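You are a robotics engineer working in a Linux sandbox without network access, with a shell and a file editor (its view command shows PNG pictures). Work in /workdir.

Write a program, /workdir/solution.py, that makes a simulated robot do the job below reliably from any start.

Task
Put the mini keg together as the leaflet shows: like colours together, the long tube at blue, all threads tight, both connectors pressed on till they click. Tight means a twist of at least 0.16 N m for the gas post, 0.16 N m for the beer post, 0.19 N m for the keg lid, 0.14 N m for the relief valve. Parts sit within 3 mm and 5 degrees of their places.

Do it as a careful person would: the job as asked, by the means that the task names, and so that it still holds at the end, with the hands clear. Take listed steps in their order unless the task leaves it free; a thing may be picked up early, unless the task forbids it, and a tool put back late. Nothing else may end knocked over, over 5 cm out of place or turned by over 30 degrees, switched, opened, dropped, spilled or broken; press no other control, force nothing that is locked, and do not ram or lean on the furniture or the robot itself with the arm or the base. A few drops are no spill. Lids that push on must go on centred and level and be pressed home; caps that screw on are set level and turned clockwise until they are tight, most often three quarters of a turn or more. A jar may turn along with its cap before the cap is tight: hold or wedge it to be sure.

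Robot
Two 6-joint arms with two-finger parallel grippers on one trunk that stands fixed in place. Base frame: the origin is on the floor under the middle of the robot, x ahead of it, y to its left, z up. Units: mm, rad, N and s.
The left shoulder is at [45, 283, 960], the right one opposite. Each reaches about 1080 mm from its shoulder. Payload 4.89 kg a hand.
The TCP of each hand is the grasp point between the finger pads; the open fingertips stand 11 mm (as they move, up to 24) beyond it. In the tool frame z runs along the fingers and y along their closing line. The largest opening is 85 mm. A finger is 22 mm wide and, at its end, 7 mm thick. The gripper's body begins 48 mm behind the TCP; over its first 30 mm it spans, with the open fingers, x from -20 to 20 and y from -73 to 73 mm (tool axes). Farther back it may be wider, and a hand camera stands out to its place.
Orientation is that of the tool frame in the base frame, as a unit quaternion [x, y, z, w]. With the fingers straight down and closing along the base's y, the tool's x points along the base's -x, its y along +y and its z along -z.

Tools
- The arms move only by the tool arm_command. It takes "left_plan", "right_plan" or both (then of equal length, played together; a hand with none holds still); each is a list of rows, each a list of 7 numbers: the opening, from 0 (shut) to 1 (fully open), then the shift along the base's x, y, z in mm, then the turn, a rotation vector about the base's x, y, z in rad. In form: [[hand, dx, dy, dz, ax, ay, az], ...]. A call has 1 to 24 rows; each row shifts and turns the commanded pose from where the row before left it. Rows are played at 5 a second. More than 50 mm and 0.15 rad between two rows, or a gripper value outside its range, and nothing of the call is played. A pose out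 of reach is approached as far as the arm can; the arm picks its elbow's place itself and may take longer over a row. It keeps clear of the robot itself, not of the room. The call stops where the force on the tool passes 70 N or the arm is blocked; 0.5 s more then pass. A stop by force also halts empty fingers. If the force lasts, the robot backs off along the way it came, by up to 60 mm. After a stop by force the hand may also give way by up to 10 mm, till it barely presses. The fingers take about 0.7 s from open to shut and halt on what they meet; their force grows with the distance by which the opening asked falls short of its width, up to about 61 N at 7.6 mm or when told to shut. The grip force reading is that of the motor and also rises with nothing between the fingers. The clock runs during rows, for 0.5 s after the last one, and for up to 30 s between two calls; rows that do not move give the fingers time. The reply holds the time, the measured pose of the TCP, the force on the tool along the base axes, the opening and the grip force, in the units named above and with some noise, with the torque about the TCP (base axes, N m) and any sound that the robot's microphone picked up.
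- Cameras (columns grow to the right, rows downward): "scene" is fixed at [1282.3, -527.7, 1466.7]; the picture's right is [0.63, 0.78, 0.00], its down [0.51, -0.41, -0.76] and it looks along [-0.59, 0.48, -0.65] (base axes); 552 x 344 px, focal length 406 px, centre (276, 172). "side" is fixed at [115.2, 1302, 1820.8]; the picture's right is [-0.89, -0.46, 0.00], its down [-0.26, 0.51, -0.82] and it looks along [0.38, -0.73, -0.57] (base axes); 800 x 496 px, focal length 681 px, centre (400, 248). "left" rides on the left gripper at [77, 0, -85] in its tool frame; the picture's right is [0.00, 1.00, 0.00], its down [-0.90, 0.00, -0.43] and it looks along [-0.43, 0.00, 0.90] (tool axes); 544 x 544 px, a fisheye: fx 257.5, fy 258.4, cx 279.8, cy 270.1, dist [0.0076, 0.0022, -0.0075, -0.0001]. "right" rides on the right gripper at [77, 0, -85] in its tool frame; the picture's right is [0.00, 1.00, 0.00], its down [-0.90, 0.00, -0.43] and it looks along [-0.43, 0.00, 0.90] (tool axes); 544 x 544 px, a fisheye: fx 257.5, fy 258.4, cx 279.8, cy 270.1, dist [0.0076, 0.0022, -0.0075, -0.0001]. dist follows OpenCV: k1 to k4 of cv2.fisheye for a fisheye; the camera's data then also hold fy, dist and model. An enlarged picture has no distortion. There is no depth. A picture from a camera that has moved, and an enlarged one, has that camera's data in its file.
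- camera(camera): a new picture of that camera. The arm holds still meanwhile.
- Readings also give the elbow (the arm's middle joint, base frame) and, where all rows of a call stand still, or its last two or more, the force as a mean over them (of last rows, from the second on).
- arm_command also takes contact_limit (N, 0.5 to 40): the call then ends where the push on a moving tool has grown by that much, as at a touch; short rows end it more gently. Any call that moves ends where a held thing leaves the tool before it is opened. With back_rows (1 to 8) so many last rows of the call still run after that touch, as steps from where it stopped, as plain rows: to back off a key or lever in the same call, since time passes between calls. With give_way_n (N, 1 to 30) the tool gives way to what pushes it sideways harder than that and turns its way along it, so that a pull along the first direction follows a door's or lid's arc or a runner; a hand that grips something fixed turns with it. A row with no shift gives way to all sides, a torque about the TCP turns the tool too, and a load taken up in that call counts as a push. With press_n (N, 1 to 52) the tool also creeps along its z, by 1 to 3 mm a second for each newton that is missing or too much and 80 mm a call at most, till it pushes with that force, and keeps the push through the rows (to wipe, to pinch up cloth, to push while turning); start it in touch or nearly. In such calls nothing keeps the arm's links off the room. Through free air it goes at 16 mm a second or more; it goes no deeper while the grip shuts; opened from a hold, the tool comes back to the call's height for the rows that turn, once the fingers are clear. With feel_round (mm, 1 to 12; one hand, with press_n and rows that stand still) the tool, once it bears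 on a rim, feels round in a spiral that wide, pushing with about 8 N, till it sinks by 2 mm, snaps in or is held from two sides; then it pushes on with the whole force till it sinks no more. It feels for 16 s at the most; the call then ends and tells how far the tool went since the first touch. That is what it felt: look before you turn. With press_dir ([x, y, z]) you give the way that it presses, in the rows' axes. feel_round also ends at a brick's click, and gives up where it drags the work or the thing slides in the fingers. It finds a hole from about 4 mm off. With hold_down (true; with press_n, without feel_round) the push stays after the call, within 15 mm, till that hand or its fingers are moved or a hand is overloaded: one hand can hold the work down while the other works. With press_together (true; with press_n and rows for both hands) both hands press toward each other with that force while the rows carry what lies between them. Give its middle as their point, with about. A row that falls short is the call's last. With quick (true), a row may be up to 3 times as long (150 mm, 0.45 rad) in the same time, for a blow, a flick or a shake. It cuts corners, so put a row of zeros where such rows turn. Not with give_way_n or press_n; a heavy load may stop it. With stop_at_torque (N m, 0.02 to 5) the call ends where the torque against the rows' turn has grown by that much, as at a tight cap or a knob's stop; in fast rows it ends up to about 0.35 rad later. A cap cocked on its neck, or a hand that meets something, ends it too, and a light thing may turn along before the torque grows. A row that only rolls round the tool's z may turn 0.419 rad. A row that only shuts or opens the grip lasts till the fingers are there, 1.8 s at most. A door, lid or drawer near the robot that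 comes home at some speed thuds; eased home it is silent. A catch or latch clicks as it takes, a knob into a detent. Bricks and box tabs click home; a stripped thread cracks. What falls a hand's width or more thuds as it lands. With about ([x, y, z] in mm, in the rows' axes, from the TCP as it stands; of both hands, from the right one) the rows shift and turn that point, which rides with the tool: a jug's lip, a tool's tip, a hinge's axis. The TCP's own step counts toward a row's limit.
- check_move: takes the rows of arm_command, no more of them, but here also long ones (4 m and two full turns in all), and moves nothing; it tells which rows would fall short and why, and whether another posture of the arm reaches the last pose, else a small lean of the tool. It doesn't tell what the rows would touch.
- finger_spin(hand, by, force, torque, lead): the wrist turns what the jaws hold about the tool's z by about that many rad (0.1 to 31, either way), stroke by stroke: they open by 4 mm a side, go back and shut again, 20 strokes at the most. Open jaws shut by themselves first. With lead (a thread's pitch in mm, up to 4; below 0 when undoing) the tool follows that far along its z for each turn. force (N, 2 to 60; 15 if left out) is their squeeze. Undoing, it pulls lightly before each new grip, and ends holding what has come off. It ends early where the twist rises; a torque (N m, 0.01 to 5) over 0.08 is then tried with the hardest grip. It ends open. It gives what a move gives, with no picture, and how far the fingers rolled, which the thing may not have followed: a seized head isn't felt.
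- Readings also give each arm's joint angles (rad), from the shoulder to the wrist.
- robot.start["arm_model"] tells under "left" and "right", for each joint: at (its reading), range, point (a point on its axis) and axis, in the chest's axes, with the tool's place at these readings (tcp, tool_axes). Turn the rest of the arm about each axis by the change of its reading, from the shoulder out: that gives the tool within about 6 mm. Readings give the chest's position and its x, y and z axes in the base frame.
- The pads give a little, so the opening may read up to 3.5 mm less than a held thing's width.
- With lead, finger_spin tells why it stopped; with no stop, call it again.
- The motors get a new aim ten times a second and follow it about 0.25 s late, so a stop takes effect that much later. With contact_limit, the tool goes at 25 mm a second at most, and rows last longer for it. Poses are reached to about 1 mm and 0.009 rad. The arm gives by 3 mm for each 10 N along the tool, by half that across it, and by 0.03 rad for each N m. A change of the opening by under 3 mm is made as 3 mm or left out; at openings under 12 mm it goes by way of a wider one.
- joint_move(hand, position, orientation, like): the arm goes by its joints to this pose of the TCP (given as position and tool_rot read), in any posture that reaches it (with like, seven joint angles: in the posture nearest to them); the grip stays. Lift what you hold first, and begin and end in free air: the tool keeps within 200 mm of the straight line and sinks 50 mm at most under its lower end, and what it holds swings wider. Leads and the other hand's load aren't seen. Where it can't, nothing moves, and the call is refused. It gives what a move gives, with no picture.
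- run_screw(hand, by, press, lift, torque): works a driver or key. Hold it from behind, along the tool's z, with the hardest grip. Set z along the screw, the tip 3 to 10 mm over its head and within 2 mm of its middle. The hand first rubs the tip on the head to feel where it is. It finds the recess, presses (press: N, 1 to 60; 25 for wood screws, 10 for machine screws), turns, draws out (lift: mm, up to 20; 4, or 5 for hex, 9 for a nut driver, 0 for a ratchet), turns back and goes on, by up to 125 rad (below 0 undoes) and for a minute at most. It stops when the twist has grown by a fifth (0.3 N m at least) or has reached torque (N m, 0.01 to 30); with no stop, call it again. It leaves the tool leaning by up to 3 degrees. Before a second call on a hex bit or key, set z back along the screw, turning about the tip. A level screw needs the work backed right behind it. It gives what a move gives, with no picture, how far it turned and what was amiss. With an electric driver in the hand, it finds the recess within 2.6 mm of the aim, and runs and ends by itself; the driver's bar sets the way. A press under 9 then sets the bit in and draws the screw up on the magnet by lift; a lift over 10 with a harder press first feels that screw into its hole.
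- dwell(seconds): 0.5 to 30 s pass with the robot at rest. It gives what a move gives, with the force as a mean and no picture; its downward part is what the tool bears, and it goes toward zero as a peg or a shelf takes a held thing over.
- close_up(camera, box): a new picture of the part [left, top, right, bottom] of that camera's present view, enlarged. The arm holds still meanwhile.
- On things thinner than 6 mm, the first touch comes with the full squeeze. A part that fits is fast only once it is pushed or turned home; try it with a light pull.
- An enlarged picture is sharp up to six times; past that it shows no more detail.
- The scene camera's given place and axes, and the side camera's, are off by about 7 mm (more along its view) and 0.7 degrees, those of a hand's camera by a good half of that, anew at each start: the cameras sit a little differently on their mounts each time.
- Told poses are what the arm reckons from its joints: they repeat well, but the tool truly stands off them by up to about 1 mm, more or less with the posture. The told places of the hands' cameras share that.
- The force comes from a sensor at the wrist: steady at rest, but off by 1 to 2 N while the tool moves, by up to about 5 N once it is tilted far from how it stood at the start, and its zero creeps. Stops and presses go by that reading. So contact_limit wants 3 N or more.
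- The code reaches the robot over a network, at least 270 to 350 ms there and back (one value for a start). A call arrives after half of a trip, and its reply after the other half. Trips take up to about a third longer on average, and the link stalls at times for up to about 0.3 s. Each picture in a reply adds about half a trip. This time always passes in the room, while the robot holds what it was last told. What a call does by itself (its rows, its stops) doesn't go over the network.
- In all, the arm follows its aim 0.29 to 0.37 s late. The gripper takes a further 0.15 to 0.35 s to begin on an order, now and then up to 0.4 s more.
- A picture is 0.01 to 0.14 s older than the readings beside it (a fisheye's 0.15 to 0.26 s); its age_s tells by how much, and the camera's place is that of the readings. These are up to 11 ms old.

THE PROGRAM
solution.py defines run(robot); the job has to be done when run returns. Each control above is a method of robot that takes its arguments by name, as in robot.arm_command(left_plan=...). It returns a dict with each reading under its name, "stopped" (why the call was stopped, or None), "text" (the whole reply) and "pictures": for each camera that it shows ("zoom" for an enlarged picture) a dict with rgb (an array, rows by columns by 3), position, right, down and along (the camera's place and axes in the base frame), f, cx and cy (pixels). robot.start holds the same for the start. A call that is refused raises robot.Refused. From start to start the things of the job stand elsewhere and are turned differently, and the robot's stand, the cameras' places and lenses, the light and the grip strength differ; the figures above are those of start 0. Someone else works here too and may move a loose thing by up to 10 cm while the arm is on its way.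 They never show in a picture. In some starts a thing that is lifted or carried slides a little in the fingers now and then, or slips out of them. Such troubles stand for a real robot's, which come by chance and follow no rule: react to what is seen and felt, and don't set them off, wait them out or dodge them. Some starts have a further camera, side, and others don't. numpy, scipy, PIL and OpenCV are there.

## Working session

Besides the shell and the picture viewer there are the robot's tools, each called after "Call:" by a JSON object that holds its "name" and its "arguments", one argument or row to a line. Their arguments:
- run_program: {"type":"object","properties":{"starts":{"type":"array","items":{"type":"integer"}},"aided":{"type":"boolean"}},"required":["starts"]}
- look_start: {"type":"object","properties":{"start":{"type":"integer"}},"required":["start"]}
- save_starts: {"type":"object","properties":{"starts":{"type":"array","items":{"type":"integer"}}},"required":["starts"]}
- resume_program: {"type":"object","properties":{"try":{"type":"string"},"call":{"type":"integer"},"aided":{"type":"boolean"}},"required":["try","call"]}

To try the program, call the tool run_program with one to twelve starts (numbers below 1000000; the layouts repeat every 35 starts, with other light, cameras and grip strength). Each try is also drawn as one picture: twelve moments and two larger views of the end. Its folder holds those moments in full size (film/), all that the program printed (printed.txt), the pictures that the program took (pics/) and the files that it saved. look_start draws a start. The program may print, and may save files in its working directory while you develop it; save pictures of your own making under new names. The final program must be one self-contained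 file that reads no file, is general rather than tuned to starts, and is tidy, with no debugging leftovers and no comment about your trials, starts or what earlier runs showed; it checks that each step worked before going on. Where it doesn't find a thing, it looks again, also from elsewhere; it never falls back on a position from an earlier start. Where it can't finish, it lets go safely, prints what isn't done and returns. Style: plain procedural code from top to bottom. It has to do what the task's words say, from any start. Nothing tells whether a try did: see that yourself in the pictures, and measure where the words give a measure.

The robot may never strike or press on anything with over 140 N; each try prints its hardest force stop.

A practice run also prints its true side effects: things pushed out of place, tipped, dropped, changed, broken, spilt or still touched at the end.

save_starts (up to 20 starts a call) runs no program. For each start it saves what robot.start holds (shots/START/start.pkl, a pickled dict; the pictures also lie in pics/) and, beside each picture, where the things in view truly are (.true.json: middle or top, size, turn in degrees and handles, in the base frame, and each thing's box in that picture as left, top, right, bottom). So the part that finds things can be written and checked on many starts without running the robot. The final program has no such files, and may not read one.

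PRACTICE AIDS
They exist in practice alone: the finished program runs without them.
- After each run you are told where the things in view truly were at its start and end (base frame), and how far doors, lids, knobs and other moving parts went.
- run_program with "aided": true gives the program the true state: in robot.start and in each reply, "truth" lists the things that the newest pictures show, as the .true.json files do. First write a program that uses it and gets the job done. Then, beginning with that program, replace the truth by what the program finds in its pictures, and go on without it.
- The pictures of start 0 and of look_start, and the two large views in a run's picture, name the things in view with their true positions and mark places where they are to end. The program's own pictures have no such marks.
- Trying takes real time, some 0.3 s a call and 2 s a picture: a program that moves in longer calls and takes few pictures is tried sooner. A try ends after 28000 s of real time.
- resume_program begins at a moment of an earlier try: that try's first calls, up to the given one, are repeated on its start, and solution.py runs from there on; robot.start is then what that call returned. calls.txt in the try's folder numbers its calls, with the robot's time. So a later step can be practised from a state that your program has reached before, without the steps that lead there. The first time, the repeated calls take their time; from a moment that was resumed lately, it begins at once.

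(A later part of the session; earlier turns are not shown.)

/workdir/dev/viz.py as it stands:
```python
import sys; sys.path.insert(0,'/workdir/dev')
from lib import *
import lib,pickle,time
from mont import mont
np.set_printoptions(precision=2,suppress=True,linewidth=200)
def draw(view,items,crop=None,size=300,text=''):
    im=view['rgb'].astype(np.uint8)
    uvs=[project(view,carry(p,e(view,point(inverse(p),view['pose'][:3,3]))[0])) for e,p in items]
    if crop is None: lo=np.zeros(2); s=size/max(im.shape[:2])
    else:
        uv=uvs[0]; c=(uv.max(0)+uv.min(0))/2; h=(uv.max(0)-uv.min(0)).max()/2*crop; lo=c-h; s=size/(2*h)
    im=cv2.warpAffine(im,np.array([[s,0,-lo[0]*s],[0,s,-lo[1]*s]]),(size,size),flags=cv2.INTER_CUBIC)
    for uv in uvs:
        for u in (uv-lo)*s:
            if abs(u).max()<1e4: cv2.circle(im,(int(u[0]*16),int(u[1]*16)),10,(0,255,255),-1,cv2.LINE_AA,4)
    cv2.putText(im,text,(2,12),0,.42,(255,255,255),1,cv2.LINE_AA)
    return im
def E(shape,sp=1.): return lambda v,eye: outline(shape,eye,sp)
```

```bash
cd /workdir && cat src/3_robot.py exp/common.py
```

```text
# ---------------------------------------------------------------- the arms

HANDS = ("left", "right")
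OTHER = {"left": "right", "right": "left"}
SIDE = {"left": 1, "right": -1}
UPPER_ARM, FOREARM, WRIST_OFFSET, WRIST_LINK, HAND_LENGTH = 425.0, 392.0, 134.0, 100.0, 242.0
WIDEST = 85.0
DOWNWARD = about(1, np.pi)
CAMERA_MOUNT = frame((77, 0, -85), (0, -np.arcsin(0.43), 0)) @ about(2, np.pi / 2)

cell = {}  # all that is known of the robot and the things on the table


class GivingUp(Exception):
    """The job cannot be finished; the message tells why."""


def shoulder(hand):
    return np.add(cell["reading"]["chest position"], (60, 420 * SIDE[hand], 0))


def posture(hand, poses):
    """For tool poses: the angles pan, pitch, sway and roll, the arm's stretch, and the wrist's joints."""
    along = poses[..., :3, 2]
    centre = poses[..., :3, 3] - HAND_LENGTH * along
    way = centre - shoulder(hand)
    pan = np.arctan2(way[..., 1], way[..., 0]) + SIDE[hand] * np.arcsin(np.minimum(WRIST_OFFSET / length(way[..., :2]), 1))
    out, left = revolve(pan, 1, 0), revolve(pan + np.pi / 2, 1, 0)
    link = unit(np.cross(along, left))
    angles = np.stack([pan, -np.arctan2(link[..., 2], dot(link, out)), np.arcsin(np.clip(dot(along, left), -1, 1)),
                       np.arctan2(dot(link, poses[..., :3, 1]), -dot(link, poses[..., :3, 0]))], axis=-1)
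    bend = centre - WRIST_LINK * link
    forearm_end = bend + SIDE[hand] * WRIST_OFFSET * left
    return angles, length(forearm_end - shoulder(hand)), np.stack([centre, bend, forearm_end], axis=-2)


def strain(hand, poses):
    """How near poses are to the arm's limits: 0 when easy, 1 or more when out of reach."""
    angles, stretch, _ = posture(hand, poses)
    pan, pitch, sway, roll = np.moveaxis(angles, -1, 0)
    return np.max([0 * pan, (stretch - 760) / 50, (380 - stretch) / 100, (pitch - 0.7) / 0.4, (-pitch - 1.2) / 0.4,
                   (abs(sway) - 0.8) / 0.35, (abs(roll) - 2.5) / 0.35, (abs(pan) - 1.7) / 0.3], axis=0)


def fingertip(opening):
    """How far the fingertips stand beyond the TCP."""
    return np.sqrt(55.1 ** 2 - (opening / 2 - 6.6) ** 2) - 30.3


def hand_balls(opening):
    """Balls that fill the hand, in the tool frame: rows of x, y, z and radius."""
    half, tip = opening / 2, fingertip(opening)
    finger = np.concatenate([grid((-7.7, -2.6, 2.6, 7.7), [half + 3.3], tip - np.linspace(3.3, 34, 6), [3.3]),
                             grid((-10.9, 10.9), (half, half + 6.6), [tip], [0]),
                             grid((-3, 3), [half + 7], tip - np.array([17, 23]), [5]),
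                             grid((-2, 2), [half + 8], tip - np.array([30, 37]), [7]),
                             grid((-12, 0, 12), [half + 7], tip - np.array([50, 62]), [9]),
                             grid((-3, 3), [half + 17], [tip - 55], [9]),
                             grid((-3, 3), [half / 2 + 26], [tip - 82], [19]),
                             [(0, 18, -70, 24)]]
                            + [np.linspace((x, half + 27, tip - 57, 11), (x, half / 8 + 57, tip - 98, 11), 5)
                               for x in (-12, 0, 12)])
    body = [(0, 0, -115, 48), (0, 0, -160, 50), (0, 0, -200, 50), (80, 0, -92, 30), (50, 0, -115, 32)]
    return np.concatenate([finger, finger * [1, -1, 1, 1], body])


# ---------------------------------------------------------------- keeping clear

TABLE = 740.0
BOARD_SIZE = np.array([260.0, 160.0, 9.0])


def depth_in(oblong, size, points):
    """How far inside an oblong's rim points are, seen from above; below zero outside it."""
    local = (points - oblong[:3, 3]) @ oblong[:3, :2]
    return np.min(size[:2] / 2 - abs(local), axis=-1)


def ground(points, radius=0.0):
    """The height of the table or board under points."""
    raised = np.zeros(np.shape(points)[:-1], bool)
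    for board in cell["boards"]:
        raised = raised | (depth_in(board, BOARD_SIZE, points) > -radius)
    return TABLE + BOARD_SIZE[2] * raised


def support(points, radius=0.0):
    """The height of what a part would rest on: the ground or the keg's plate."""
    over_keg = length((points - cell["things"]["keg"]["pose"][:3, 3])[..., :2]) < PLATE_RADIUS
    return np.where(over_keg, TABLE + PLATE, ground(points, radius))


def known_clouds(without):
    """Points on all that is known to stand on the table, but for some things."""
    return cell["fixtures"] + [carry(thing["pose"], thing["cloud"]) for name, thing in cell["things"].items()
                               if name not in without and thing["pose"] is not None]


def obstacles(hand, without=()):
    """A search tree of points on everything that a hand has to keep off."""
    idle = tool_pose(OTHER[hand])
    column = revolve(circle(16)[:, None], 120, np.arange(-30, 330, 40)).reshape(-1, 3)
    clouds = [column + idle[:3, 3], column + posture(OTHER[hand], idle)[2][1] - 60 * UP]
    return cKDTree(np.concatenate(clouds + known_clouds(without)), balanced_tree=False)


def clearance(hand, poses, opening, tree, floor=True):
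    """For each tool pose, the gap left by hand, wrist and load; at most 40 mm."""
    balls = hand_balls(opening)
    if cell["held"]:
        thing = cell["things"][cell["held"]]
        load = carry(thing["grip"], thing["cloud"][::6])
        balls = np.concatenate([balls, np.column_stack([load, np.zeros(len(load))])])
    return ball_clearance(hand, poses, balls, tree, floor)


def ball_clearance(hand, poses, balls, tree, floor):
    centres = np.concatenate([carry(poses, balls[:, :3]), posture(hand, poses)[2]], axis=-2)
    radii = np.concatenate([balls[:, 3], (72, 72, 72)])
    gaps = np.full(centres.shape[:-1], 40.0)
    for group in (radii < 10, radii >= 10):
        gaps[..., group] = tree.query(centres[..., group, :], distance_upper_bound=radii[group].max() + 40)[0] - radii[group]
    above = centres[..., 2] - radii - ground(centres, radii)
    return np.minimum(np.minimum(gaps, np.where(floor | (radii >= 10), above, 40)).min(axis=-1), 40)


# ---------------------------------------------------------------- moving

def tool_pose(hand):
    reading = cell["reading"]
    return frame(reading[hand + "_position"], Rotation.from_quat(reading[hand + "_tool_rot"]).as_rotvec())


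def heard(sound):
    return any(line.startswith("heard") and sound in line for line in cell["reading"]["text"].splitlines())


def jaw_gap(hand):
    return cell["reading"][hand + "_gripper_width"]


def between(hand, start, goal, shift=40.0, turn=0.14):
    """Poses from one to another, in a straight line, with the wrist's joints turning evenly."""
    angles = posture(hand, np.stack([start, goal]))[0]
    count = int(max(length(goal[:3, 3] - start[:3, 3]) / shift, length(turn_between(start, goal)) / turn)) + 1
    while True:
        steps = np.linspace(angles[0], angles[1], count + 1)
        poses = frame(np.linspace(start[:3, 3], goal[:3, 3], count + 1),
                      Rotation.from_euler("ZYX", steps[:, :3]).as_rotvec()) @ DOWNWARD @ about(2, steps[:, 3])
        if length(turn_between(poses[:-1], poses[1:])).max() <= turn:
            return poses
        count += 1


def play(hand, steps, **options):
    """Plays rows of shifts and turns; tells why they were stopped, or None."""
    rows = [[cell["opening"][hand] / WIDEST] + [float(value) for value in step] for step in steps]
    for first in range(0, len(rows), 24):
        cell["reading"] = cell["robot"].arm_command(**{hand + "_plan": rows[first:first + 24]}, **options)
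        if cell["reading"]["stopped"]:
            cell["aim"][hand] = tool_pose(hand)
            break
    return cell["reading"]["stopped"]


def move(hand, *goals, speed=40.0, rest=0, **options):
    """Moves through poses by `speed` mm a row, then stands for `rest` rows.

    The arm turns in steps of about a degree, so turns count from the last aim, not from the reading.
    """
    here, steps = tool_pose(hand), []
    if length(turn_between(here, cell["aim"][hand])) < 0.03:
        here[:3, :3] = cell["aim"][hand][:3, :3]
    for start, goal in zip((here,) + goals, goals):
        poses = between(hand, start, goal, speed)
        steps += [np.zeros(6)] * bool(steps)
        steps += list(np.column_stack([np.diff(poses[:, :3, 3], axis=0), turn_between(poses[:-1], poses[1:])]))
    cell["aim"][hand] = goals[-1]
    return play(hand, steps + [np.zeros(6)] * rest, **options)


def nudge(hand, shift, speed=15.0, rest=0, **options):
    """Shifts the tool without turning it."""
    count = int(length(shift) / speed) + 1
    return play(hand, [np.append(shift / count, np.zeros(3))] * count + [np.zeros(6)] * rest, **options)


def steer(hand, spot, target):
    """Shifts the tool till a spot that rides with it is as near a target as the arm's steps allow."""
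    for tolerance in (0.4, 0.55, 0.7, 0.8):
        miss = target - point(tool_pose(hand), spot)
        if length(miss[:2]) < tolerance and abs(miss[2]) < tolerance + 0.15:
            break
        nudge(hand, miss, speed=5, rest=1)


def set_jaws(hand, opening):
    cell["opening"][hand] = float(np.clip(opening, 0, WIDEST))
    play(hand, np.zeros((3, 6)))


def route(hand, goal):
    """Corner poses of a free way to a goal, or None. A narrow way is taken only where there is no roomy one."""
    start, tree = tool_pose(hand), obstacles(hand)
    opening = max(jaw_gap(hand), cell["opening"][hand])
    margins = clearance(hand, np.stack([start, goal]), opening, tree) - 2
    if margins[1] < -1.7:
        return None
    heights = np.arange(min(start[2, 3], goal[2, 3]) + 40, TABLE + 480, 50)
    for room, (height, pull) in itertools.product((22, 9), [(0, 0)] + list(itertools.product(heights, (0, 60, 150)))):
        corners = [goal]
        if height:
            corners = [shifted(end, max(height - end[2, 3], 0) * UP + pull * unit((shoulder(hand) - end[:3, 3]) * (1, 1, 0)))
                       for end in (start, goal) if pull or height > end[2, 3]] + corners
        poses = np.concatenate([between(hand, a, b, 15, 0.12) for a, b in zip([start] + corners, corners)])
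        if strain(hand, poses).max() > max(1.05, strain(hand, start) + 0.01):
            continue
        gone = np.cumsum(np.append(0, length(np.diff(point(poses, (80, 0, 0)), axis=0))))
        needed = np.minimum(np.minimum(margins[0] + room * gone / 150, margins[1] + room * (gone[-1] - gone) / 150), room)
        if np.all(clearance(hand, poses, opening, tree) >= needed):
            return corners
    return None


def park(hand):
    home = frame(shoulder(hand) + (380, 20 * SIDE[hand], 150)) @ DOWNWARD
    if length(tool_pose(hand)[:3, 3] - home[:3, 3]) > 10:
        move(hand, *(route(hand, home) or [shifted(tool_pose(hand), 100 * UP), home]))


def travel(hand, goal, rest=0):
    """Takes the hand round all obstacles to a pose; tells whether it got there."""
    park(OTHER[hand])
    corners = route(hand, goal)
    if corners is None:
        return False
    move(hand, *corners, speed=32 if cell["held"] else 48, rest=rest)
    reached = tool_pose(hand)
    return length(reached[:3, 3] - goal[:3, 3]) < 5 and length(turn_between(reached, goal)) < 0.03


# ---------------------------------------------------------------- looking

def snapshot(hand, target, radius):
    """An enlarged picture, by a hand's camera, of what lies within a radius of a point."""
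    tool, lens = tool_pose(hand), cell["lens"][hand]
    lens["pose"] = tool @ cell["mount"][hand]
    size = np.array(lens["rgb"].shape[1::-1])
    half = np.clip(radius * pixels_per_mm(lens, target), size[0] / 12, size[0] / 3)
    middle = np.clip(project(lens, target), half, size - half)
    box = [int(value) for value in (*(middle - half), *(middle + half))]
    picture = cell["robot"].close_up(camera=hand, box=box)["pictures"]["zoom"]
    aim = inverse(tool @ CAMERA_MOUNT) @ camera_pose(picture)
    aim[:3, 3] = 0
    view = make_view(picture, lens["pose"] @ aim, cell["cast"][hand])
    view.update(hand=hand, tool=tool, opening=jaw_gap(hand))
    balls = hand_balls(view["opening"])
    balls = balls[balls[:, 2] > -80]
    blot(view["free"], view, carry(tool, balls[:, :3]), balls[:, 3] + 0.5, 0)
    pad = grid((-11.2, 11.2), (-0.35, 7), (0, -38)) + (0, view["opening"] / 2, fingertip(view["opening"]))
    for corners in (pad, pad * (1, -1, 1)):
        cv2.fillConvexPoly(view["free"], cv2.convexHull(np.rint(project(view, carry(tool, corners))).astype(np.int32)), 0)
    view["beside fingers"] = view["free"].copy()
    if cell["held"]:
        thing = cell["things"][cell["held"]]
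        blot(view["free"], view, carry(tool @ thing["grip"], thing["cloud"]), 1.5, 0)
    return view


def pad_edges(view, eye):
    """The straight edges of the finger pads, in the tool frame, in the form that outline gives."""
    half, tip = view["opening"] / 2, fingertip(view["opening"])
    ends = np.array([[(-10.9, 0, -5), (-10.9, 0, -36)], [(-6, 0, 0), (6, 0, 0)], [(10.9, 6.6, -5), (10.9, 6.6, -36)],
                     [(10.9, 1.4, -5), (10.9, 1.4, -36)], [(10.05, 1, -2.3), (10.05, 5.6, -2.3)],
                     [(10.9, 2.5, -37.3), (10.9, 6, -37.3)], [(-10.9, 0.5, -37.3), (-10.9, 3, -37.3)]]) + (0, half, tip)
    return straight_edges(np.concatenate([ends, ends * (1, -1, 1)]), eye, 10, (PLAIN, PLAIN))


def find_pads(views):
    """The tool's pose as pictures of its fingers show it, and how well it fits."""
    middle, spread = np.array([0, 0, 5.0]), np.array([8, 8, 8, 0.008, 0.008, 0.008])
    guesses = views[0]["tool"] @ frame(grid((-6, 0, 6), (-6, 0, 6), (-7, 0, 7)) @ CAMERA_MOUNT[:3, :3].T)
    rough = max((fit(views, pad_edges, guess, middle, spread, (4, 2, 1)) for guess in guesses), key=lambda found: found[1])
    return fit(views, pad_edges, rough[0], middle, 3 * spread, (1, 0.7, 0.7))


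def calibrate(hand):
    """Finds how the camera truly sits on its hand, from pictures of the fingers."""
    views = []
    for opening in (17, WIDEST):
        set_jaws(hand, opening)
        play(hand, np.zeros((2, 6)))
        views.append(snapshot(hand, point(tool_pose(hand), (0, 0, 0)), 55))
    for view in views:
        view["pose"] = views[0]["tool"] @ inverse(view["tool"]) @ view["pose"]
        view["free"][:] = 1
    seen, match = find_pads(views)
    if match > 0.2:
        cell["mount"][hand] = inverse(seen) @ views[0]["tool"] @ cell["mount"][hand]
    return match > 0.2


def viewpoints(hand, target, distance, wish):
    """Tool poses from which the hand's camera sees a point, best first; wish prices the ways of looking."""
    turns = grid(circle(18), np.array([-15, 0, 15, 30, 45]) * DEG, np.array([-25, 0, 25]) * DEG)
    poses = about(2, turns[:, 0]) @ about(1, turns[:, 1]) @ about(0, turns[:, 2]) @ DOWNWARD
    sight = point(about(1, -(18 if distance < 250 else 5) * DEG), UP)
    poses = frame(target) @ poses @ frame(-cell["mount"][hand][:3, 3] - distance * sight)
    poses = poses[strain(hand, poses) < 0.95]
    ways = poses[:, :3, :3] @ sight
    swing = abs(posture(hand, poses)[0] - posture(hand, tool_pose(hand))[0])[:, 1:].sum(axis=1)
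    order = np.argsort(wish(ways) + 0.08 * swing + 0.2 * strain(hand, poses))
    tree = obstacles(hand)
    for pose, way in zip(poses[order], ways[order]):
        line_of_sight = target - np.outer(np.arange(50, distance, 10), way)
        if clearance(hand, pose, WIDEST, tree) > 20 and tree.query(line_of_sight)[0].min() > 18:
            yield pose


def look(hand, target, distance, radius, others=(), slant=20 * DEG):
    """Pictures a point from above, at a slant and from another side than the other views; None if it can't."""
    def wish(ways):
        price = abs(np.arccos(-ways[:, 2]) - slant)
        for view in others:
            price += 2 * np.maximum(2 * slant - length(ways - unit(target - view["pose"][:3, 3])), 0)
        return price

    for pose in itertools.islice(viewpoints(hand, target, distance, wish), 4):
        if travel(hand, pose, rest=2):
            return snapshot(hand, target, radius)
    return None


def nearest_hand(place):
    return min(HANDS, key=lambda hand: length(place - shoulder(hand)))


def describe(name, shape, pose=None):
    cloud = np.concatenate([skin([body], 5 if body["r"].max() > 50 else 2)[0] for body in shape])
    return {"kind": name.split()[-1], "shape": shape, "cloud": cloud, "marks": paint_marks(shape),
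            "pose": pose, "failed": [], "not at": []}


def set_up(robot):
    things = {name: describe(name, part.shape) for name, part in PARTS.items()}
    things["keg"] = describe("keg", keg_shape())
    cell.update(robot=robot, reading=robot.start, boards=[], fixtures=[], things=things, held=None,
                opening={hand: WIDEST for hand in HANDS}, mount={hand: CAMERA_MOUNT for hand in HANDS},
                cast={hand: np.zeros(2) for hand in HANDS},
                lens={hand: make_view(robot.start["pictures"][hand], None) for hand in HANDS})
    cell["aim"] = {hand: tool_pose(hand) for hand in HANDS}


# ---- development only
import sys, pickle, time, traceback
np.set_printoptions(precision=2,suppress=True,linewidth=200)
TRUTH={}
NAMES={'mini keg':'keg','short dip tube':'short tube','long dip tube':'long tube','keg lid':'lid','relief valve':'valve'}
def note_truth(r):
    for t in r.get('truth') or []:
        if isinstance(t,str): continue
        n=NAMES.get(t['name'],t['name'])
        if n=='poppet':
            ks=[k for k in TRUTH if k.startswith('poppet')]
            near=[k for k in ks if length(np.subtract(TRUTH[k]['centre'],t['centre']))<120]
            n=near[0] if near else 'poppet%d'%len(ks)
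        TRUTH[n]=t
class Spy:
    def __init__(s,r): s.r=r; s.start=r.start; s.Refused=r.Refused; s.n=0; s.last=r.start; s.take(r.start)
    def take(s,x):
        t=x.get('truth')
        if isinstance(t,dict): t=t.get('things')
        note_truth({'truth':t})
    def note(s,k,a,x):
        h=a.get('hand') or ('left' if 'left_plan' in a else 'right'); rows=a.get(h+'_plan')
        t='%d %s %s %s'%(s.n,x.get('time_s',''),k[:5],{p:q for p,q in a.items() if not p.endswith('_plan')} or '')
        if rows: t+=' %s x%d o%.1f %s %s'%(h[0],len(rows),rows[-1][0]*85,np.sum(rows,axis=0)[1:4].round(1),np.sum(rows,axis=0)[4:].round(2))
        if h+'_position' in x: t+=' -> p%s f%s t%s w%s j%.2f %s'%(x[h+'_position'],x.get(h+'_mean force') or x[h+'_wrist_force'],x[h+'_wrist_torque'],x[h+'_gripper_width'],x[h+'_joint angles'][-1],' | '.join(l for l in x['text'].split('\n') if not l.startswith(('left_','right_','chest','time','truth')) and 'joints allow' not in l)[:200])
        open('calls.log','a').write(' '.join(t.replace(',','').replace("'",'').split())+'\n')
    def __getattr__(s,k):
        def f(**a):
            x=getattr(s.r,k)(**a); s.n+=1; s.last=x; s.take(x)
            try: s.note(k,a,x)
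            except Exception as e: print('note',e,list(x))
            return x
        return f
def slim(v,**k):
    return None if v is None else dict({a:b for a,b in v.items() if a not in('maps',)},**k)
main=run
def choose(r): return r
def run(robot):
    sys.stdout=open('log.txt','w',buffering=1)
    try: main(Spy(robot))
    except Exception: traceback.print_exc(file=sys.stdout)
KEPT=[]
def keep(tag,view,shape,pose):
    KEPT.append(dict(slim(view),tag=tag,shape=shape,fit=pose)); pickle.dump(KEPT[-1],open('keep%03d.pkl'%len(KEPT),'wb'))
def tell(robot,n):
    if not TRUTH: return
    r=robot.camera(camera='scene'); k=TRUTH['keg']; K=frame([*k['centre'][:2],740],[0,0,k['yaw']*DEG])
    for m,t in TRUTH.items():
        if m==n or ('poppet' in n and 'poppet' in m and t['centre'][2]>800 and length(point(inverse(K),t['centre'])-PARTS[n].port)<60): print('  TRUE',m,point(inverse(K),t['centre']),t['tilt'],t['yaw']-k['yaw'],np.subtract(t['foot_top_z'],880),'keg',k['centre'],k['yaw'],'call',robot.n)
def save_cell(robot):
    pickle.dump({k:v for k,v in cell.items() if k not in('robot','reading')},open('cell%04d.pkl'%robot.n,'wb'))
def resume(robot,path=None):
    robot.start=dict(robot.start,pictures={h:robot.camera(camera=h)['pictures'][h] for h in HANDS})
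    if 'left_position' not in robot.start: robot.start=dict(robot.dwell(seconds=.5),pictures=robot.start['pictures'])
    set_up(robot)
    if path:
        try: cell.update(pickle.load(open('/workdir/runs/'+path,'rb'))); print('loaded')
        except Exception as e: print('no load',e)
def held_truth(n):
    t=cell['robot'].last.get('truth') if hasattr(cell.get('robot'),'last') else None
    if isinstance(t,dict): t=t.get('things')
    th=cell['things'][n]; P=tool_pose(cell['holder'])@th['grip']; c=carry(P,th['cloud']); m=point(P,(0,0,th['shape'][0]['z'].max()/2))
    for x in t or []:
        if not isinstance(x,str) and n.split()[-1] in x['name'] and length(m-x['centre'])<30: print('  HELD TRUE',x['centre']-m,'tilt',x['tilt'],round(lean(P)/DEG,1))
```

```bash
cd /workdir && cat lg.sh sm.sh; ./lg.sh 024_start21 'connector|pressed|TRUE beer conn' 200 | tail -20; echo ------; ./lg.sh 024_start23 'plan|poppet [0-9]|FAILED|setting|DROP' 150 | tail -50
```

```text
#!/bin/bash
# lg.sh run [grep -E pattern]
grep -E "${2:-.}" /workdir/runs/$1/log.txt | sed -E 's/np.float(64|32)//g; s/\(([-0-9.]+)\)/\1/g; s/ +/ /g; s/([0-9]\.[0-9]{2})[0-9]+/\1/g' | cut -c1-${3:-330}
#!/bin/bash
for d in $(ls -d /workdir/runs/$1_start* | sort -V); do echo "== ${d##*start}: $(grep -E "DONE|FAILED|DROPPED|SLIPPED|NOT SEATED|KEG LOST|Stopped|Trace|Error|twist|False$" $d/log.txt | grep -v pressed | sed -E 's/DONE (.)[a-z]* ?(.{0,3}).*/+\1\2/; s/ *twist [a-z ]+/t/; s/ *plan .*False/stage/' | tr '\n' ';' | tr -s ' ' | cut -c1-420)"; done
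 pressed 15 False
 pressed 30 False
 pressed 42 True
 on seat gas connector 0.37 [-0.29 0.42 0.31] 0.22 [ 0.08 0.19 23.42] 0.1 0.1
 TRUE gas connector [-46.4 -25.63 185. ] 1 0.0 [24. 66.] keg [760.0, 12.0, 817.0] 150.0 call 599
DONE gas connector
beer connector 599 1540.8
 inspect beer connector [0.27, 0.05] 0.33 [ 781.54 -323.02 763.5 ] -0.2
 still there beer connector 0.23 1.0 [ 0.24 -0.76 -0.83]
 gripped beer connector 30.4 [-2.8, -0.4, -1.2] [-0.28 -0.36 0.28]
 in hand beer connector 0.31 0.32 [ 0.33 -0.11 0.35] [ 0.52 1.5 -0.05] 1.6
 in hand beer connector 0.28 0.28 [ 0.2 -0.07 0.18] [0.2 0.42 0.02] 0.5
 lowered beer connector True 33.5 [-2.93 0.35 36.8 ] 1.0
 on seat beer connector 0.36 [-1.25 0.38 0.86] 0.28 [ 0.03 0.33 35.8 ] 1.9 40.5
 TRUE beer connector [ 41.92 -26.61 197. ] 1 28.0 [35. 79.] keg [759.0, 12.0, 817.0] 150.0 call 632
 pressed 15 False
 pressed 30 True
 on seat beer connector 0.38 [-0.43 -0.32 0.46] 0.29 [-0.31 0.28 23.53] 0.4 -3.0
 TRUE beer connector [ 48.61 -26.2 185. ] 1 -13.0 [24. 66.] keg [759.0, 12.0, 817.0] 150.0 call 650
DONE beer connector
------
beer poppet 218 480.6
 plan right -90 9.4 0.6 False
 still there beer poppet 0.34 1.0 [0.31 0.37 0.18]
 gripped beer poppet 9.2 [-0.2, -0.4, 1.0] [ 0.23 -0.14 0.1 ]
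 in hand beer poppet 0.43 0.43 [ 0.33 -0.21 0.42] [-0. -0.74 0.15] -0.8
beer poppet 236 520.8
 plan right -90 9.4 0.6 False
 still there beer poppet 0.36 1.0 [ 0.38 0.67 -0.42]
 gripped beer poppet 9.2 [1.4, 0.3, 0.6] [ 0.2 -0.12 0.5 ]
 in hand beer poppet 0.41 0.41 [ 0.38 -0.35 0.1 ] [0. 0.7 0.04] 0.8
beer poppet 254 561.5
 plan right -90 9.4 0.6 False
 still there beer poppet 0.36 1.0 [0.49 0.1 0.08]
 gripped beer poppet 9.2 [0.8, 0.0, 0.5] [ 0.07 -0.33 -0.13]
 in hand beer poppet 0.41 0.41 [ 0.22 -0.2 0.09] [-0. 0.22 0.02] 0.2
beer poppet 272 601.3
 plan right -90 9.4 0.6 False
 still there beer poppet 0.36 1.0 [ 0.16 0.19 -0.12]
 gripped beer poppet 9.2 [0.2, 0.3, -0.2] [ 0.18 -0.35 -0.18]
 in hand beer poppet 0.41 0.41 [ 0.46 -0.23 0.17] [-0. 0.65 0.01] 0.7
beer poppet 292 644.0
 plan right -90 9.4 0.6 False
 still there beer poppet 0.36 1.0 [0.29 0.27 0.04]
 gripped beer poppet 9.2 [1.1, -0.2, 0.6] [-0.31 -0.23 -0.02]
 in hand beer poppet 0.41 0.4 [ 0.41 -0.26 0.17] [-0. 0.5 0.16] 0.5
beer poppet 310 684.4
 plan right -90 9.4 0.6 False
 still there beer poppet 0.35 1.0 [ 0.45 0.22 -0.06]
 gripped beer poppet 9.2 [0.5, -0.5, 0.8] [0.12 0.17 0.13]
 in hand beer poppet 0.41 0.41 [ 0.26 -0.27 0.05] [-0. 0.6 -0.07] 0.6
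beer poppet 330 727.8
 plan right -90 9.4 0.6 False
 still there beer poppet 0.36 1.0 [-0.2 0.14 -0.04]
 gripped beer poppet 9.2 [0.8, 0.4, 0.4] [-0.14 0.2 -0.08]
 in hand beer poppet 0.42 0.42 [ 0.25 -0.19 -0.02] [ 0. 0.84 -0.09] 1.0
beer poppet 348 768.9
 plan right -90 9.4 0.6 False
 still there beer poppet 0.36 1.0 [ 0.61 0.34 -0.19]
 gripped beer poppet 9.2 [0.1, -0.3, -0.3] [-0.29 -0.39 -0.37]
 in hand beer poppet 0.42 0.42 [ 0.54 -0.11 0.18] [0. 0.8 0.08] 1.0
beer poppet 366 811.1
 plan right -90 9.4 0.6 False
 still there beer poppet 0.37 1.0 [ 0.29 0.22 -0.31]
 gripped beer poppet 9.2 [0.6, -0.3, 0.0] [-0.17 -0.03 0.06]
 in hand beer poppet 0.41 0.42 [ 0.05 -0.35 -0.29] [ 0. 1.37 -0.06] 1.6
beer poppet 384 851.7
 plan right -90 9.4 0.6 False
 still there beer poppet 0.36 1.0 [ 0.41 0.51 -0.19]
 gripped beer poppet 9.2 [0.6, 0.0, 0.1] [-0.39 -0.26 -0.36]
 in hand beer poppet 0.42 0.42 [ 0.47 -0.28 0.21] [0. 0.48 0.05] 0.6
```

```bash
cd /workdir && cat kn.py kept.py | head -50; ls runs/024_start21/keep*.pkl | tail -3; ls runs/024_start23/cell*; cat dev/pl.py; rm -f pics/m.png; python3 kept.py 330 4 '024_start21:on beer connector'
```

```text
import sys; sys.path.insert(0,'/workdir/dev')
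from viz import *
import os
# usage: kn.py size cols run:n,n,n-m ... (keep numbers; prefix size with r for raw)
if os.path.exists('pics/m.png'): os.remove('pics/m.png')
ims=[]; raw=sys.argv[1][0]=='r'
for a in sys.argv[3:]:
    r,ns=a.split(':')
    for p in ns.split(','):
        lo,hi=(p.split('-')*2)[:2] if '-' not in p else p.split('-')
        for n in range(int(lo),int(hi)+1):
            v=pickle.load(open(f'runs/{r}/keep{n:03d}.pkl','rb'))
            ims.append(draw(v,[] if raw else [(E(v['shape'],2),v['fit'])],None,int(sys.argv[1].lstrip('r')),f"{r[9:]} {n} {v['tag']}"))
mont('pics/m.png',ims,int(sys.argv[2]))
import sys; sys.path.insert(0,'/workdir/dev')
from viz import *
import glob,os
# usage: kept.py size cols run:pattern[:from:to] ...
if os.path.exists('pics/m.png'): os.remove('pics/m.png')
ims=[]
for a in sys.argv[3:]:
    r,pat,*rng=a.split(':'); L=[]
    for f in sorted(glob.glob(f'runs/{r}/keep*.pkl')):
        v=pickle.load(open(f,'rb'))
        if any(p in v['tag'] for p in pat.split(',')): L.append((f,v))
    if rng: L=L[int(rng[0]):int(rng[1]) if len(rng)>1 else None]
    for f,v in L: ims.append(draw(v,[(E(v['shape'],2),v['fit'])],None,int(sys.argv[1]),f"{r[9:]} {f[-7:-4]} {v['tag']}"))
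mont('pics/m.png',ims,int(sys.argv[2]))
runs/024_start21/keep107.pkl
runs/024_start21/keep108.pkl
runs/024_start21/keep109.pkl
runs/024_start23/cell0085.pkl
runs/024_start23/cell0115.pkl
runs/024_start23/cell0148.pkl
runs/024_start23/cell0179.pkl
import sys; sys.path.insert(0,'/workdir/dev')
from viz import *
import json,glob
def setup(run,c):
    cell.update(pickle.load(open(f'/workdir/runs/{run}/cell{c:04d}.pkl','rb')))
    for n,p in PARTS.items(): cell['things'][n]=describe(n,p.shape,cell['things'][n]['pose'])
def pic(run,f,hand):
    j=json.load(open(f'/workdir/runs/{run}/pics/{f}_zoom.json')); j['rgb']=cv2.imread(f'/workdir/runs/{run}/pics/{f}_zoom.png')[...,::-1]
    v=make_view(j,camera_pose(j),cell['cast'][hand]); return v
if __name__=='__main__':
    run='023_start2'; setup(run,169); K=cell['things']['keg']['pose']; P=point(K,(-24.5,-39.6,145)); ims=[]
    for f in sorted(glob.glob(f'/workdir/runs/{run}/pics/*zoom.png')):
        n=f[-12:-9]
        if int(n)<200: continue
        v=pic(run,n,'left'); u=project(v,P)
        if (u>10).all() and (u<530).all(): ims.append(draw(v,[],None,330,n))
    mont('/workdir/pics/m.png',ims[:8],4)
```

View /workdir/pics/m.png

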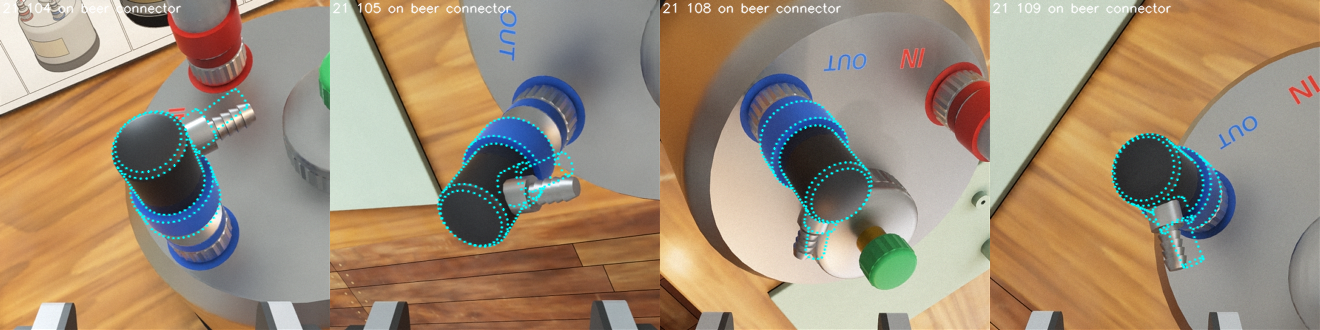

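```bash
cd /workdir && cat src/2_fit.py
```

```text
# ---------------------------------------------------------------- pictures

def camera_pose(picture):
    pose = frame(picture["position"])
    pose[:3, :3] = np.stack([picture["right"], picture["down"], picture["along"]], axis=1)
    return pose


def hues(rgb):
    """Warmth (red over green) and yellowness (green over blue), which shade hardly changes."""
    return -np.diff(np.log(rgb.astype(np.float32) + 12), axis=-1)


def paint_maps(rgb, cast):
    """How much each pixel looks like each paint, from 0 to 255."""
    smooth = cv2.GaussianBlur(rgb.astype(np.float32), (0, 0), 0.8)
    warm, yellow = np.moveaxis(hues(smooth) - np.float32(cast), -1, 0)
    light = smooth.max(axis=2)
    maps = np.zeros((7,) + light.shape, np.float32)
    maps[RED] = ramp(warm - yellow, 0.3, 0.6) * ramp(warm, 0.45, 0.7)
    maps[BLUE] = ramp(-warm - yellow, 0.3, 0.6)
    maps[GREEN] = ramp(-warm, 0.2, 0.4) * ramp(yellow, 0.1, 0.3)
    maps[DARK] = ramp(light / np.percentile(light[::4, ::4], 70), 0.5, 0.3)
    maps[MINT] = ramp(warm, 0.08, 0.02) * ramp(warm, -0.3, -0.2) * ramp(yellow - warm, 0.11, 0.18)
    maps[METAL] = ramp(abs(warm + yellow), 0.62, 0.38) * (1 - maps[MINT]) * (1 - maps[GREEN])
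    return (255 * maps).astype(np.uint8)


def make_view(picture, pose, cast=(0, 0)):
    rgb = np.ascontiguousarray(picture["rgb"], np.uint8)
    return {"rgb": rgb, "maps": paint_maps(rgb, cast), "cast": cast, "pose": pose, "dist": picture.get("dist"),
            "focal": np.array([picture["f"], picture.get("fy", picture["f"])]),
            "centre": np.array([picture["cx"], picture["cy"]]) - 0.5, "free": np.ones(rgb.shape[:2], np.uint8)}


def project(view, points):
    local = (points - view["pose"][:3, 3]) @ view["pose"][:3, :3]
    if view["dist"] is None:
        flat = local[..., :2] / np.maximum(local[..., 2:], 1.0)
    else:
        angle = np.arctan2(length(local[..., :2]), local[..., 2])[..., None]
        flat = unit(local[..., :2]) * angle * np.polyval([*view["dist"][::-1], 1], np.minimum(angle, 1.3) ** 2)
    return flat * view["focal"] + view["centre"]


def pixels_per_mm(view, place):
    return view["focal"][0] / length(place - view["pose"][:3, 3])


def blot(image, view, centres, radii, value):
    """Paints balls into an image as a camera without distortion sees them."""
    depths = (centres - view["pose"][:3, 3]) @ view["pose"][:3, 2]
    discs = np.column_stack([project(view, centres), radii * view["focal"][0] / np.maximum(depths, 1)])
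    for column, row, radius in np.rint(discs[(depths > 20) & (abs(discs).max(axis=1) < 2000)]).astype(int).tolist():
        cv2.circle(image, (column, row), radius, value, -1)


def sample(image, pixels):
    """An image's values at a 2D array of pixels; zero outside it."""
    return cv2.remap(image, pixels.astype(np.float32), None, cv2.INTER_LINEAR)


def sample_blurred(image, pixels, blur):
    """Like sample, from a softened image."""
    size = np.array(image.shape[1::-1])
    low = np.clip(pixels.min(axis=(0, 1)) - 3 * blur - 1, 0, size - 2).astype(int)
    high = np.clip(pixels.max(axis=(0, 1)) + 3 * blur + 2, low + 2, size).astype(int)
    patch = image[low[1]:high[1], low[0]:high[0]].astype(np.float32)
    return cv2.remap(cv2.GaussianBlur(patch, (0, 0), blur), (pixels - low).astype(np.float32), None,
                     cv2.INTER_LINEAR, borderMode=cv2.BORDER_REPLICATE)


# ---------------------------------------------------------------- fitting shapes to pictures

def find_edges(view, edges, pose, reach, nudge):
    """Looks across each expected edge for the real one: points, normals, misses in mm, strengths."""
    points, tangents, across, paints = edges(view, point(inverse(pose), view["pose"][:3, 3]))
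    if not len(points):
        return points, points[:, :2], points[:, 0], points[:, 0]
    points = carry(pose, points)
    pixels = project(view, points)
    tangent = unit(project(view, points + 0.1 * tangents @ pose[:3, :3].T) - pixels)
    normal = tangent[:, ::-1] * [1, -1]
    normal *= np.where(dot(project(view, points + 0.1 * across @ pose[:3, :3].T) - pixels, normal) < 0, -1, 1)[:, None]
    scale = pixels_per_mm(view, points.mean(axis=0))
    step = max(reach * scale / 10, 0.5)
    steps = np.arange(-12, 13) * step
    lines = (pixels + nudge * scale)[:, None] + steps[:, None] * normal[:, None]
    colours = sample_blurred(view["rgb"], lines, 0.8 * max(step, 1))
    change = length(colours[:, 3:-1] - colours[:, 1:-3]) / (colours[:, 2:-2].mean(axis=2) + 60) / min(step, 1)
    maps = np.stack([sample(layer, lines) for layer in view["maps"]]) / np.float32(255)
    each = np.arange(len(points))
    gate = np.zeros_like(change)
    known = (paints < METAL) & (paints[:, :1] != paints[:, 1:])
    for side, sign in ((0, 1), (1, -1)):
        layer = np.pad(maps[paints[:, side], each], ((0, 0), (1, 1)), mode="edge")
        gate = np.maximum(gate, known[:, side, None] * ramp(sign * (layer[:, :-6] - layer[:, 6:]), -0.05, 0.4))
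    gate[~known.any(axis=1)] = 0.6
    peaks = (change[:, 1:-1] >= change[:, :-2]) & (change[:, 1:-1] >= change[:, 2:])
    free = sample(view["free"], lines)
    strength = (gate * change / (change + 0.12))[:, 1:-1] * peaks * free[:, 3:-3]
    best = np.argmax(strength * np.exp(-0.5 * (np.arange(-9, 10) / 7) ** 2), axis=1)
    before, top, after = (change[each, best + k] for k in range(3))
    finer = np.clip(0.5 * (after - before) / np.maximum(2 * top - before - after, 1e-6), -0.5, 0.5)
    seen = free[:, 12] > 0
    return points[seen], normal[seen], ((best - 9 + finer) * step / scale)[seen], strength[each, best][seen]


def fit(views, edges, pose, middle, spread, reaches):
    """Moves a pose till its edges lie on those of the pictures; gives it, and how well they do (0 to 1).

    spread tells how far the pose may be off: shifts of its point `middle` and turns, in its own axes.
    Each picture may be nudged a little, as the told places of the cameras are not exact.
    """
    start = pose
    nudges = np.zeros((len(views), 2))
    doubts = [max(0.1, 0.004 * (length(view["pose"][:3, 3] - point(pose, middle)) - 190)) for view in views]
    stiffness = 1 / np.square(np.concatenate([spread, np.repeat(doubts, 2) if len(views) > 1 else (1e-3, 1e-3)]))
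    for reach in np.repeat(reaches, 2):
        pivot = point(pose, middle)
        slopes, misses, weights, matches = [], [], [], []
        for number, view in enumerate(views):
            points, normal, miss, strength = find_edges(view, edges, pose, reach, nudges[number])
            if len(points) < 10:
                continue
            axes = pose[:3, :3].T[:, None]
            motions = np.concatenate([axes + 0 * points, np.cross(axes, points - pivot)])
            scale = pixels_per_mm(view, points.mean(axis=0))
            slope = np.zeros((len(points), len(stiffness)))
            slope[:, :6] = dot(project(view, points + 1e-3 * motions) - project(view, points), normal).T * 1e3 / scale
            slope[:, 6 + 2 * number:8 + 2 * number] = normal
            slopes.append(slope)
            misses.append(miss)
            weights.append(strength ** 2 * 4000 / max(len(points), 60))
            matches.append(strength * np.exp(-0.5 * (miss / max(0.25, 0.8 / scale)) ** 2))
        if not slopes:
            return start, 0.0
        slope, miss, weight = np.concatenate(slopes), np.concatenate(misses), np.concatenate(weights)
        gone = np.concatenate([(pivot - point(start, middle)) @ pose[:3, :3], turn_between(start, pose) @ pose[:3, :3],
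                               nudges.ravel()])
        change = np.zeros(len(stiffness))
        for width in (1, 0.6, 0.4, 0.3, 0.3):
            trust = weight / (1 + ((miss - slope @ change) / (width * reach)) ** 2) ** 2
            change = np.linalg.solve((slope.T * trust) @ slope + np.diag(stiffness),
                                     slope.T @ (trust * miss) - stiffness * gone)
        pose = pose @ frame(middle + change[:3], change[3:6]) @ frame(-middle)
        nudges += change[6:].reshape(-1, 2)
    return pose, float(np.mean(np.concatenate(matches)))
```

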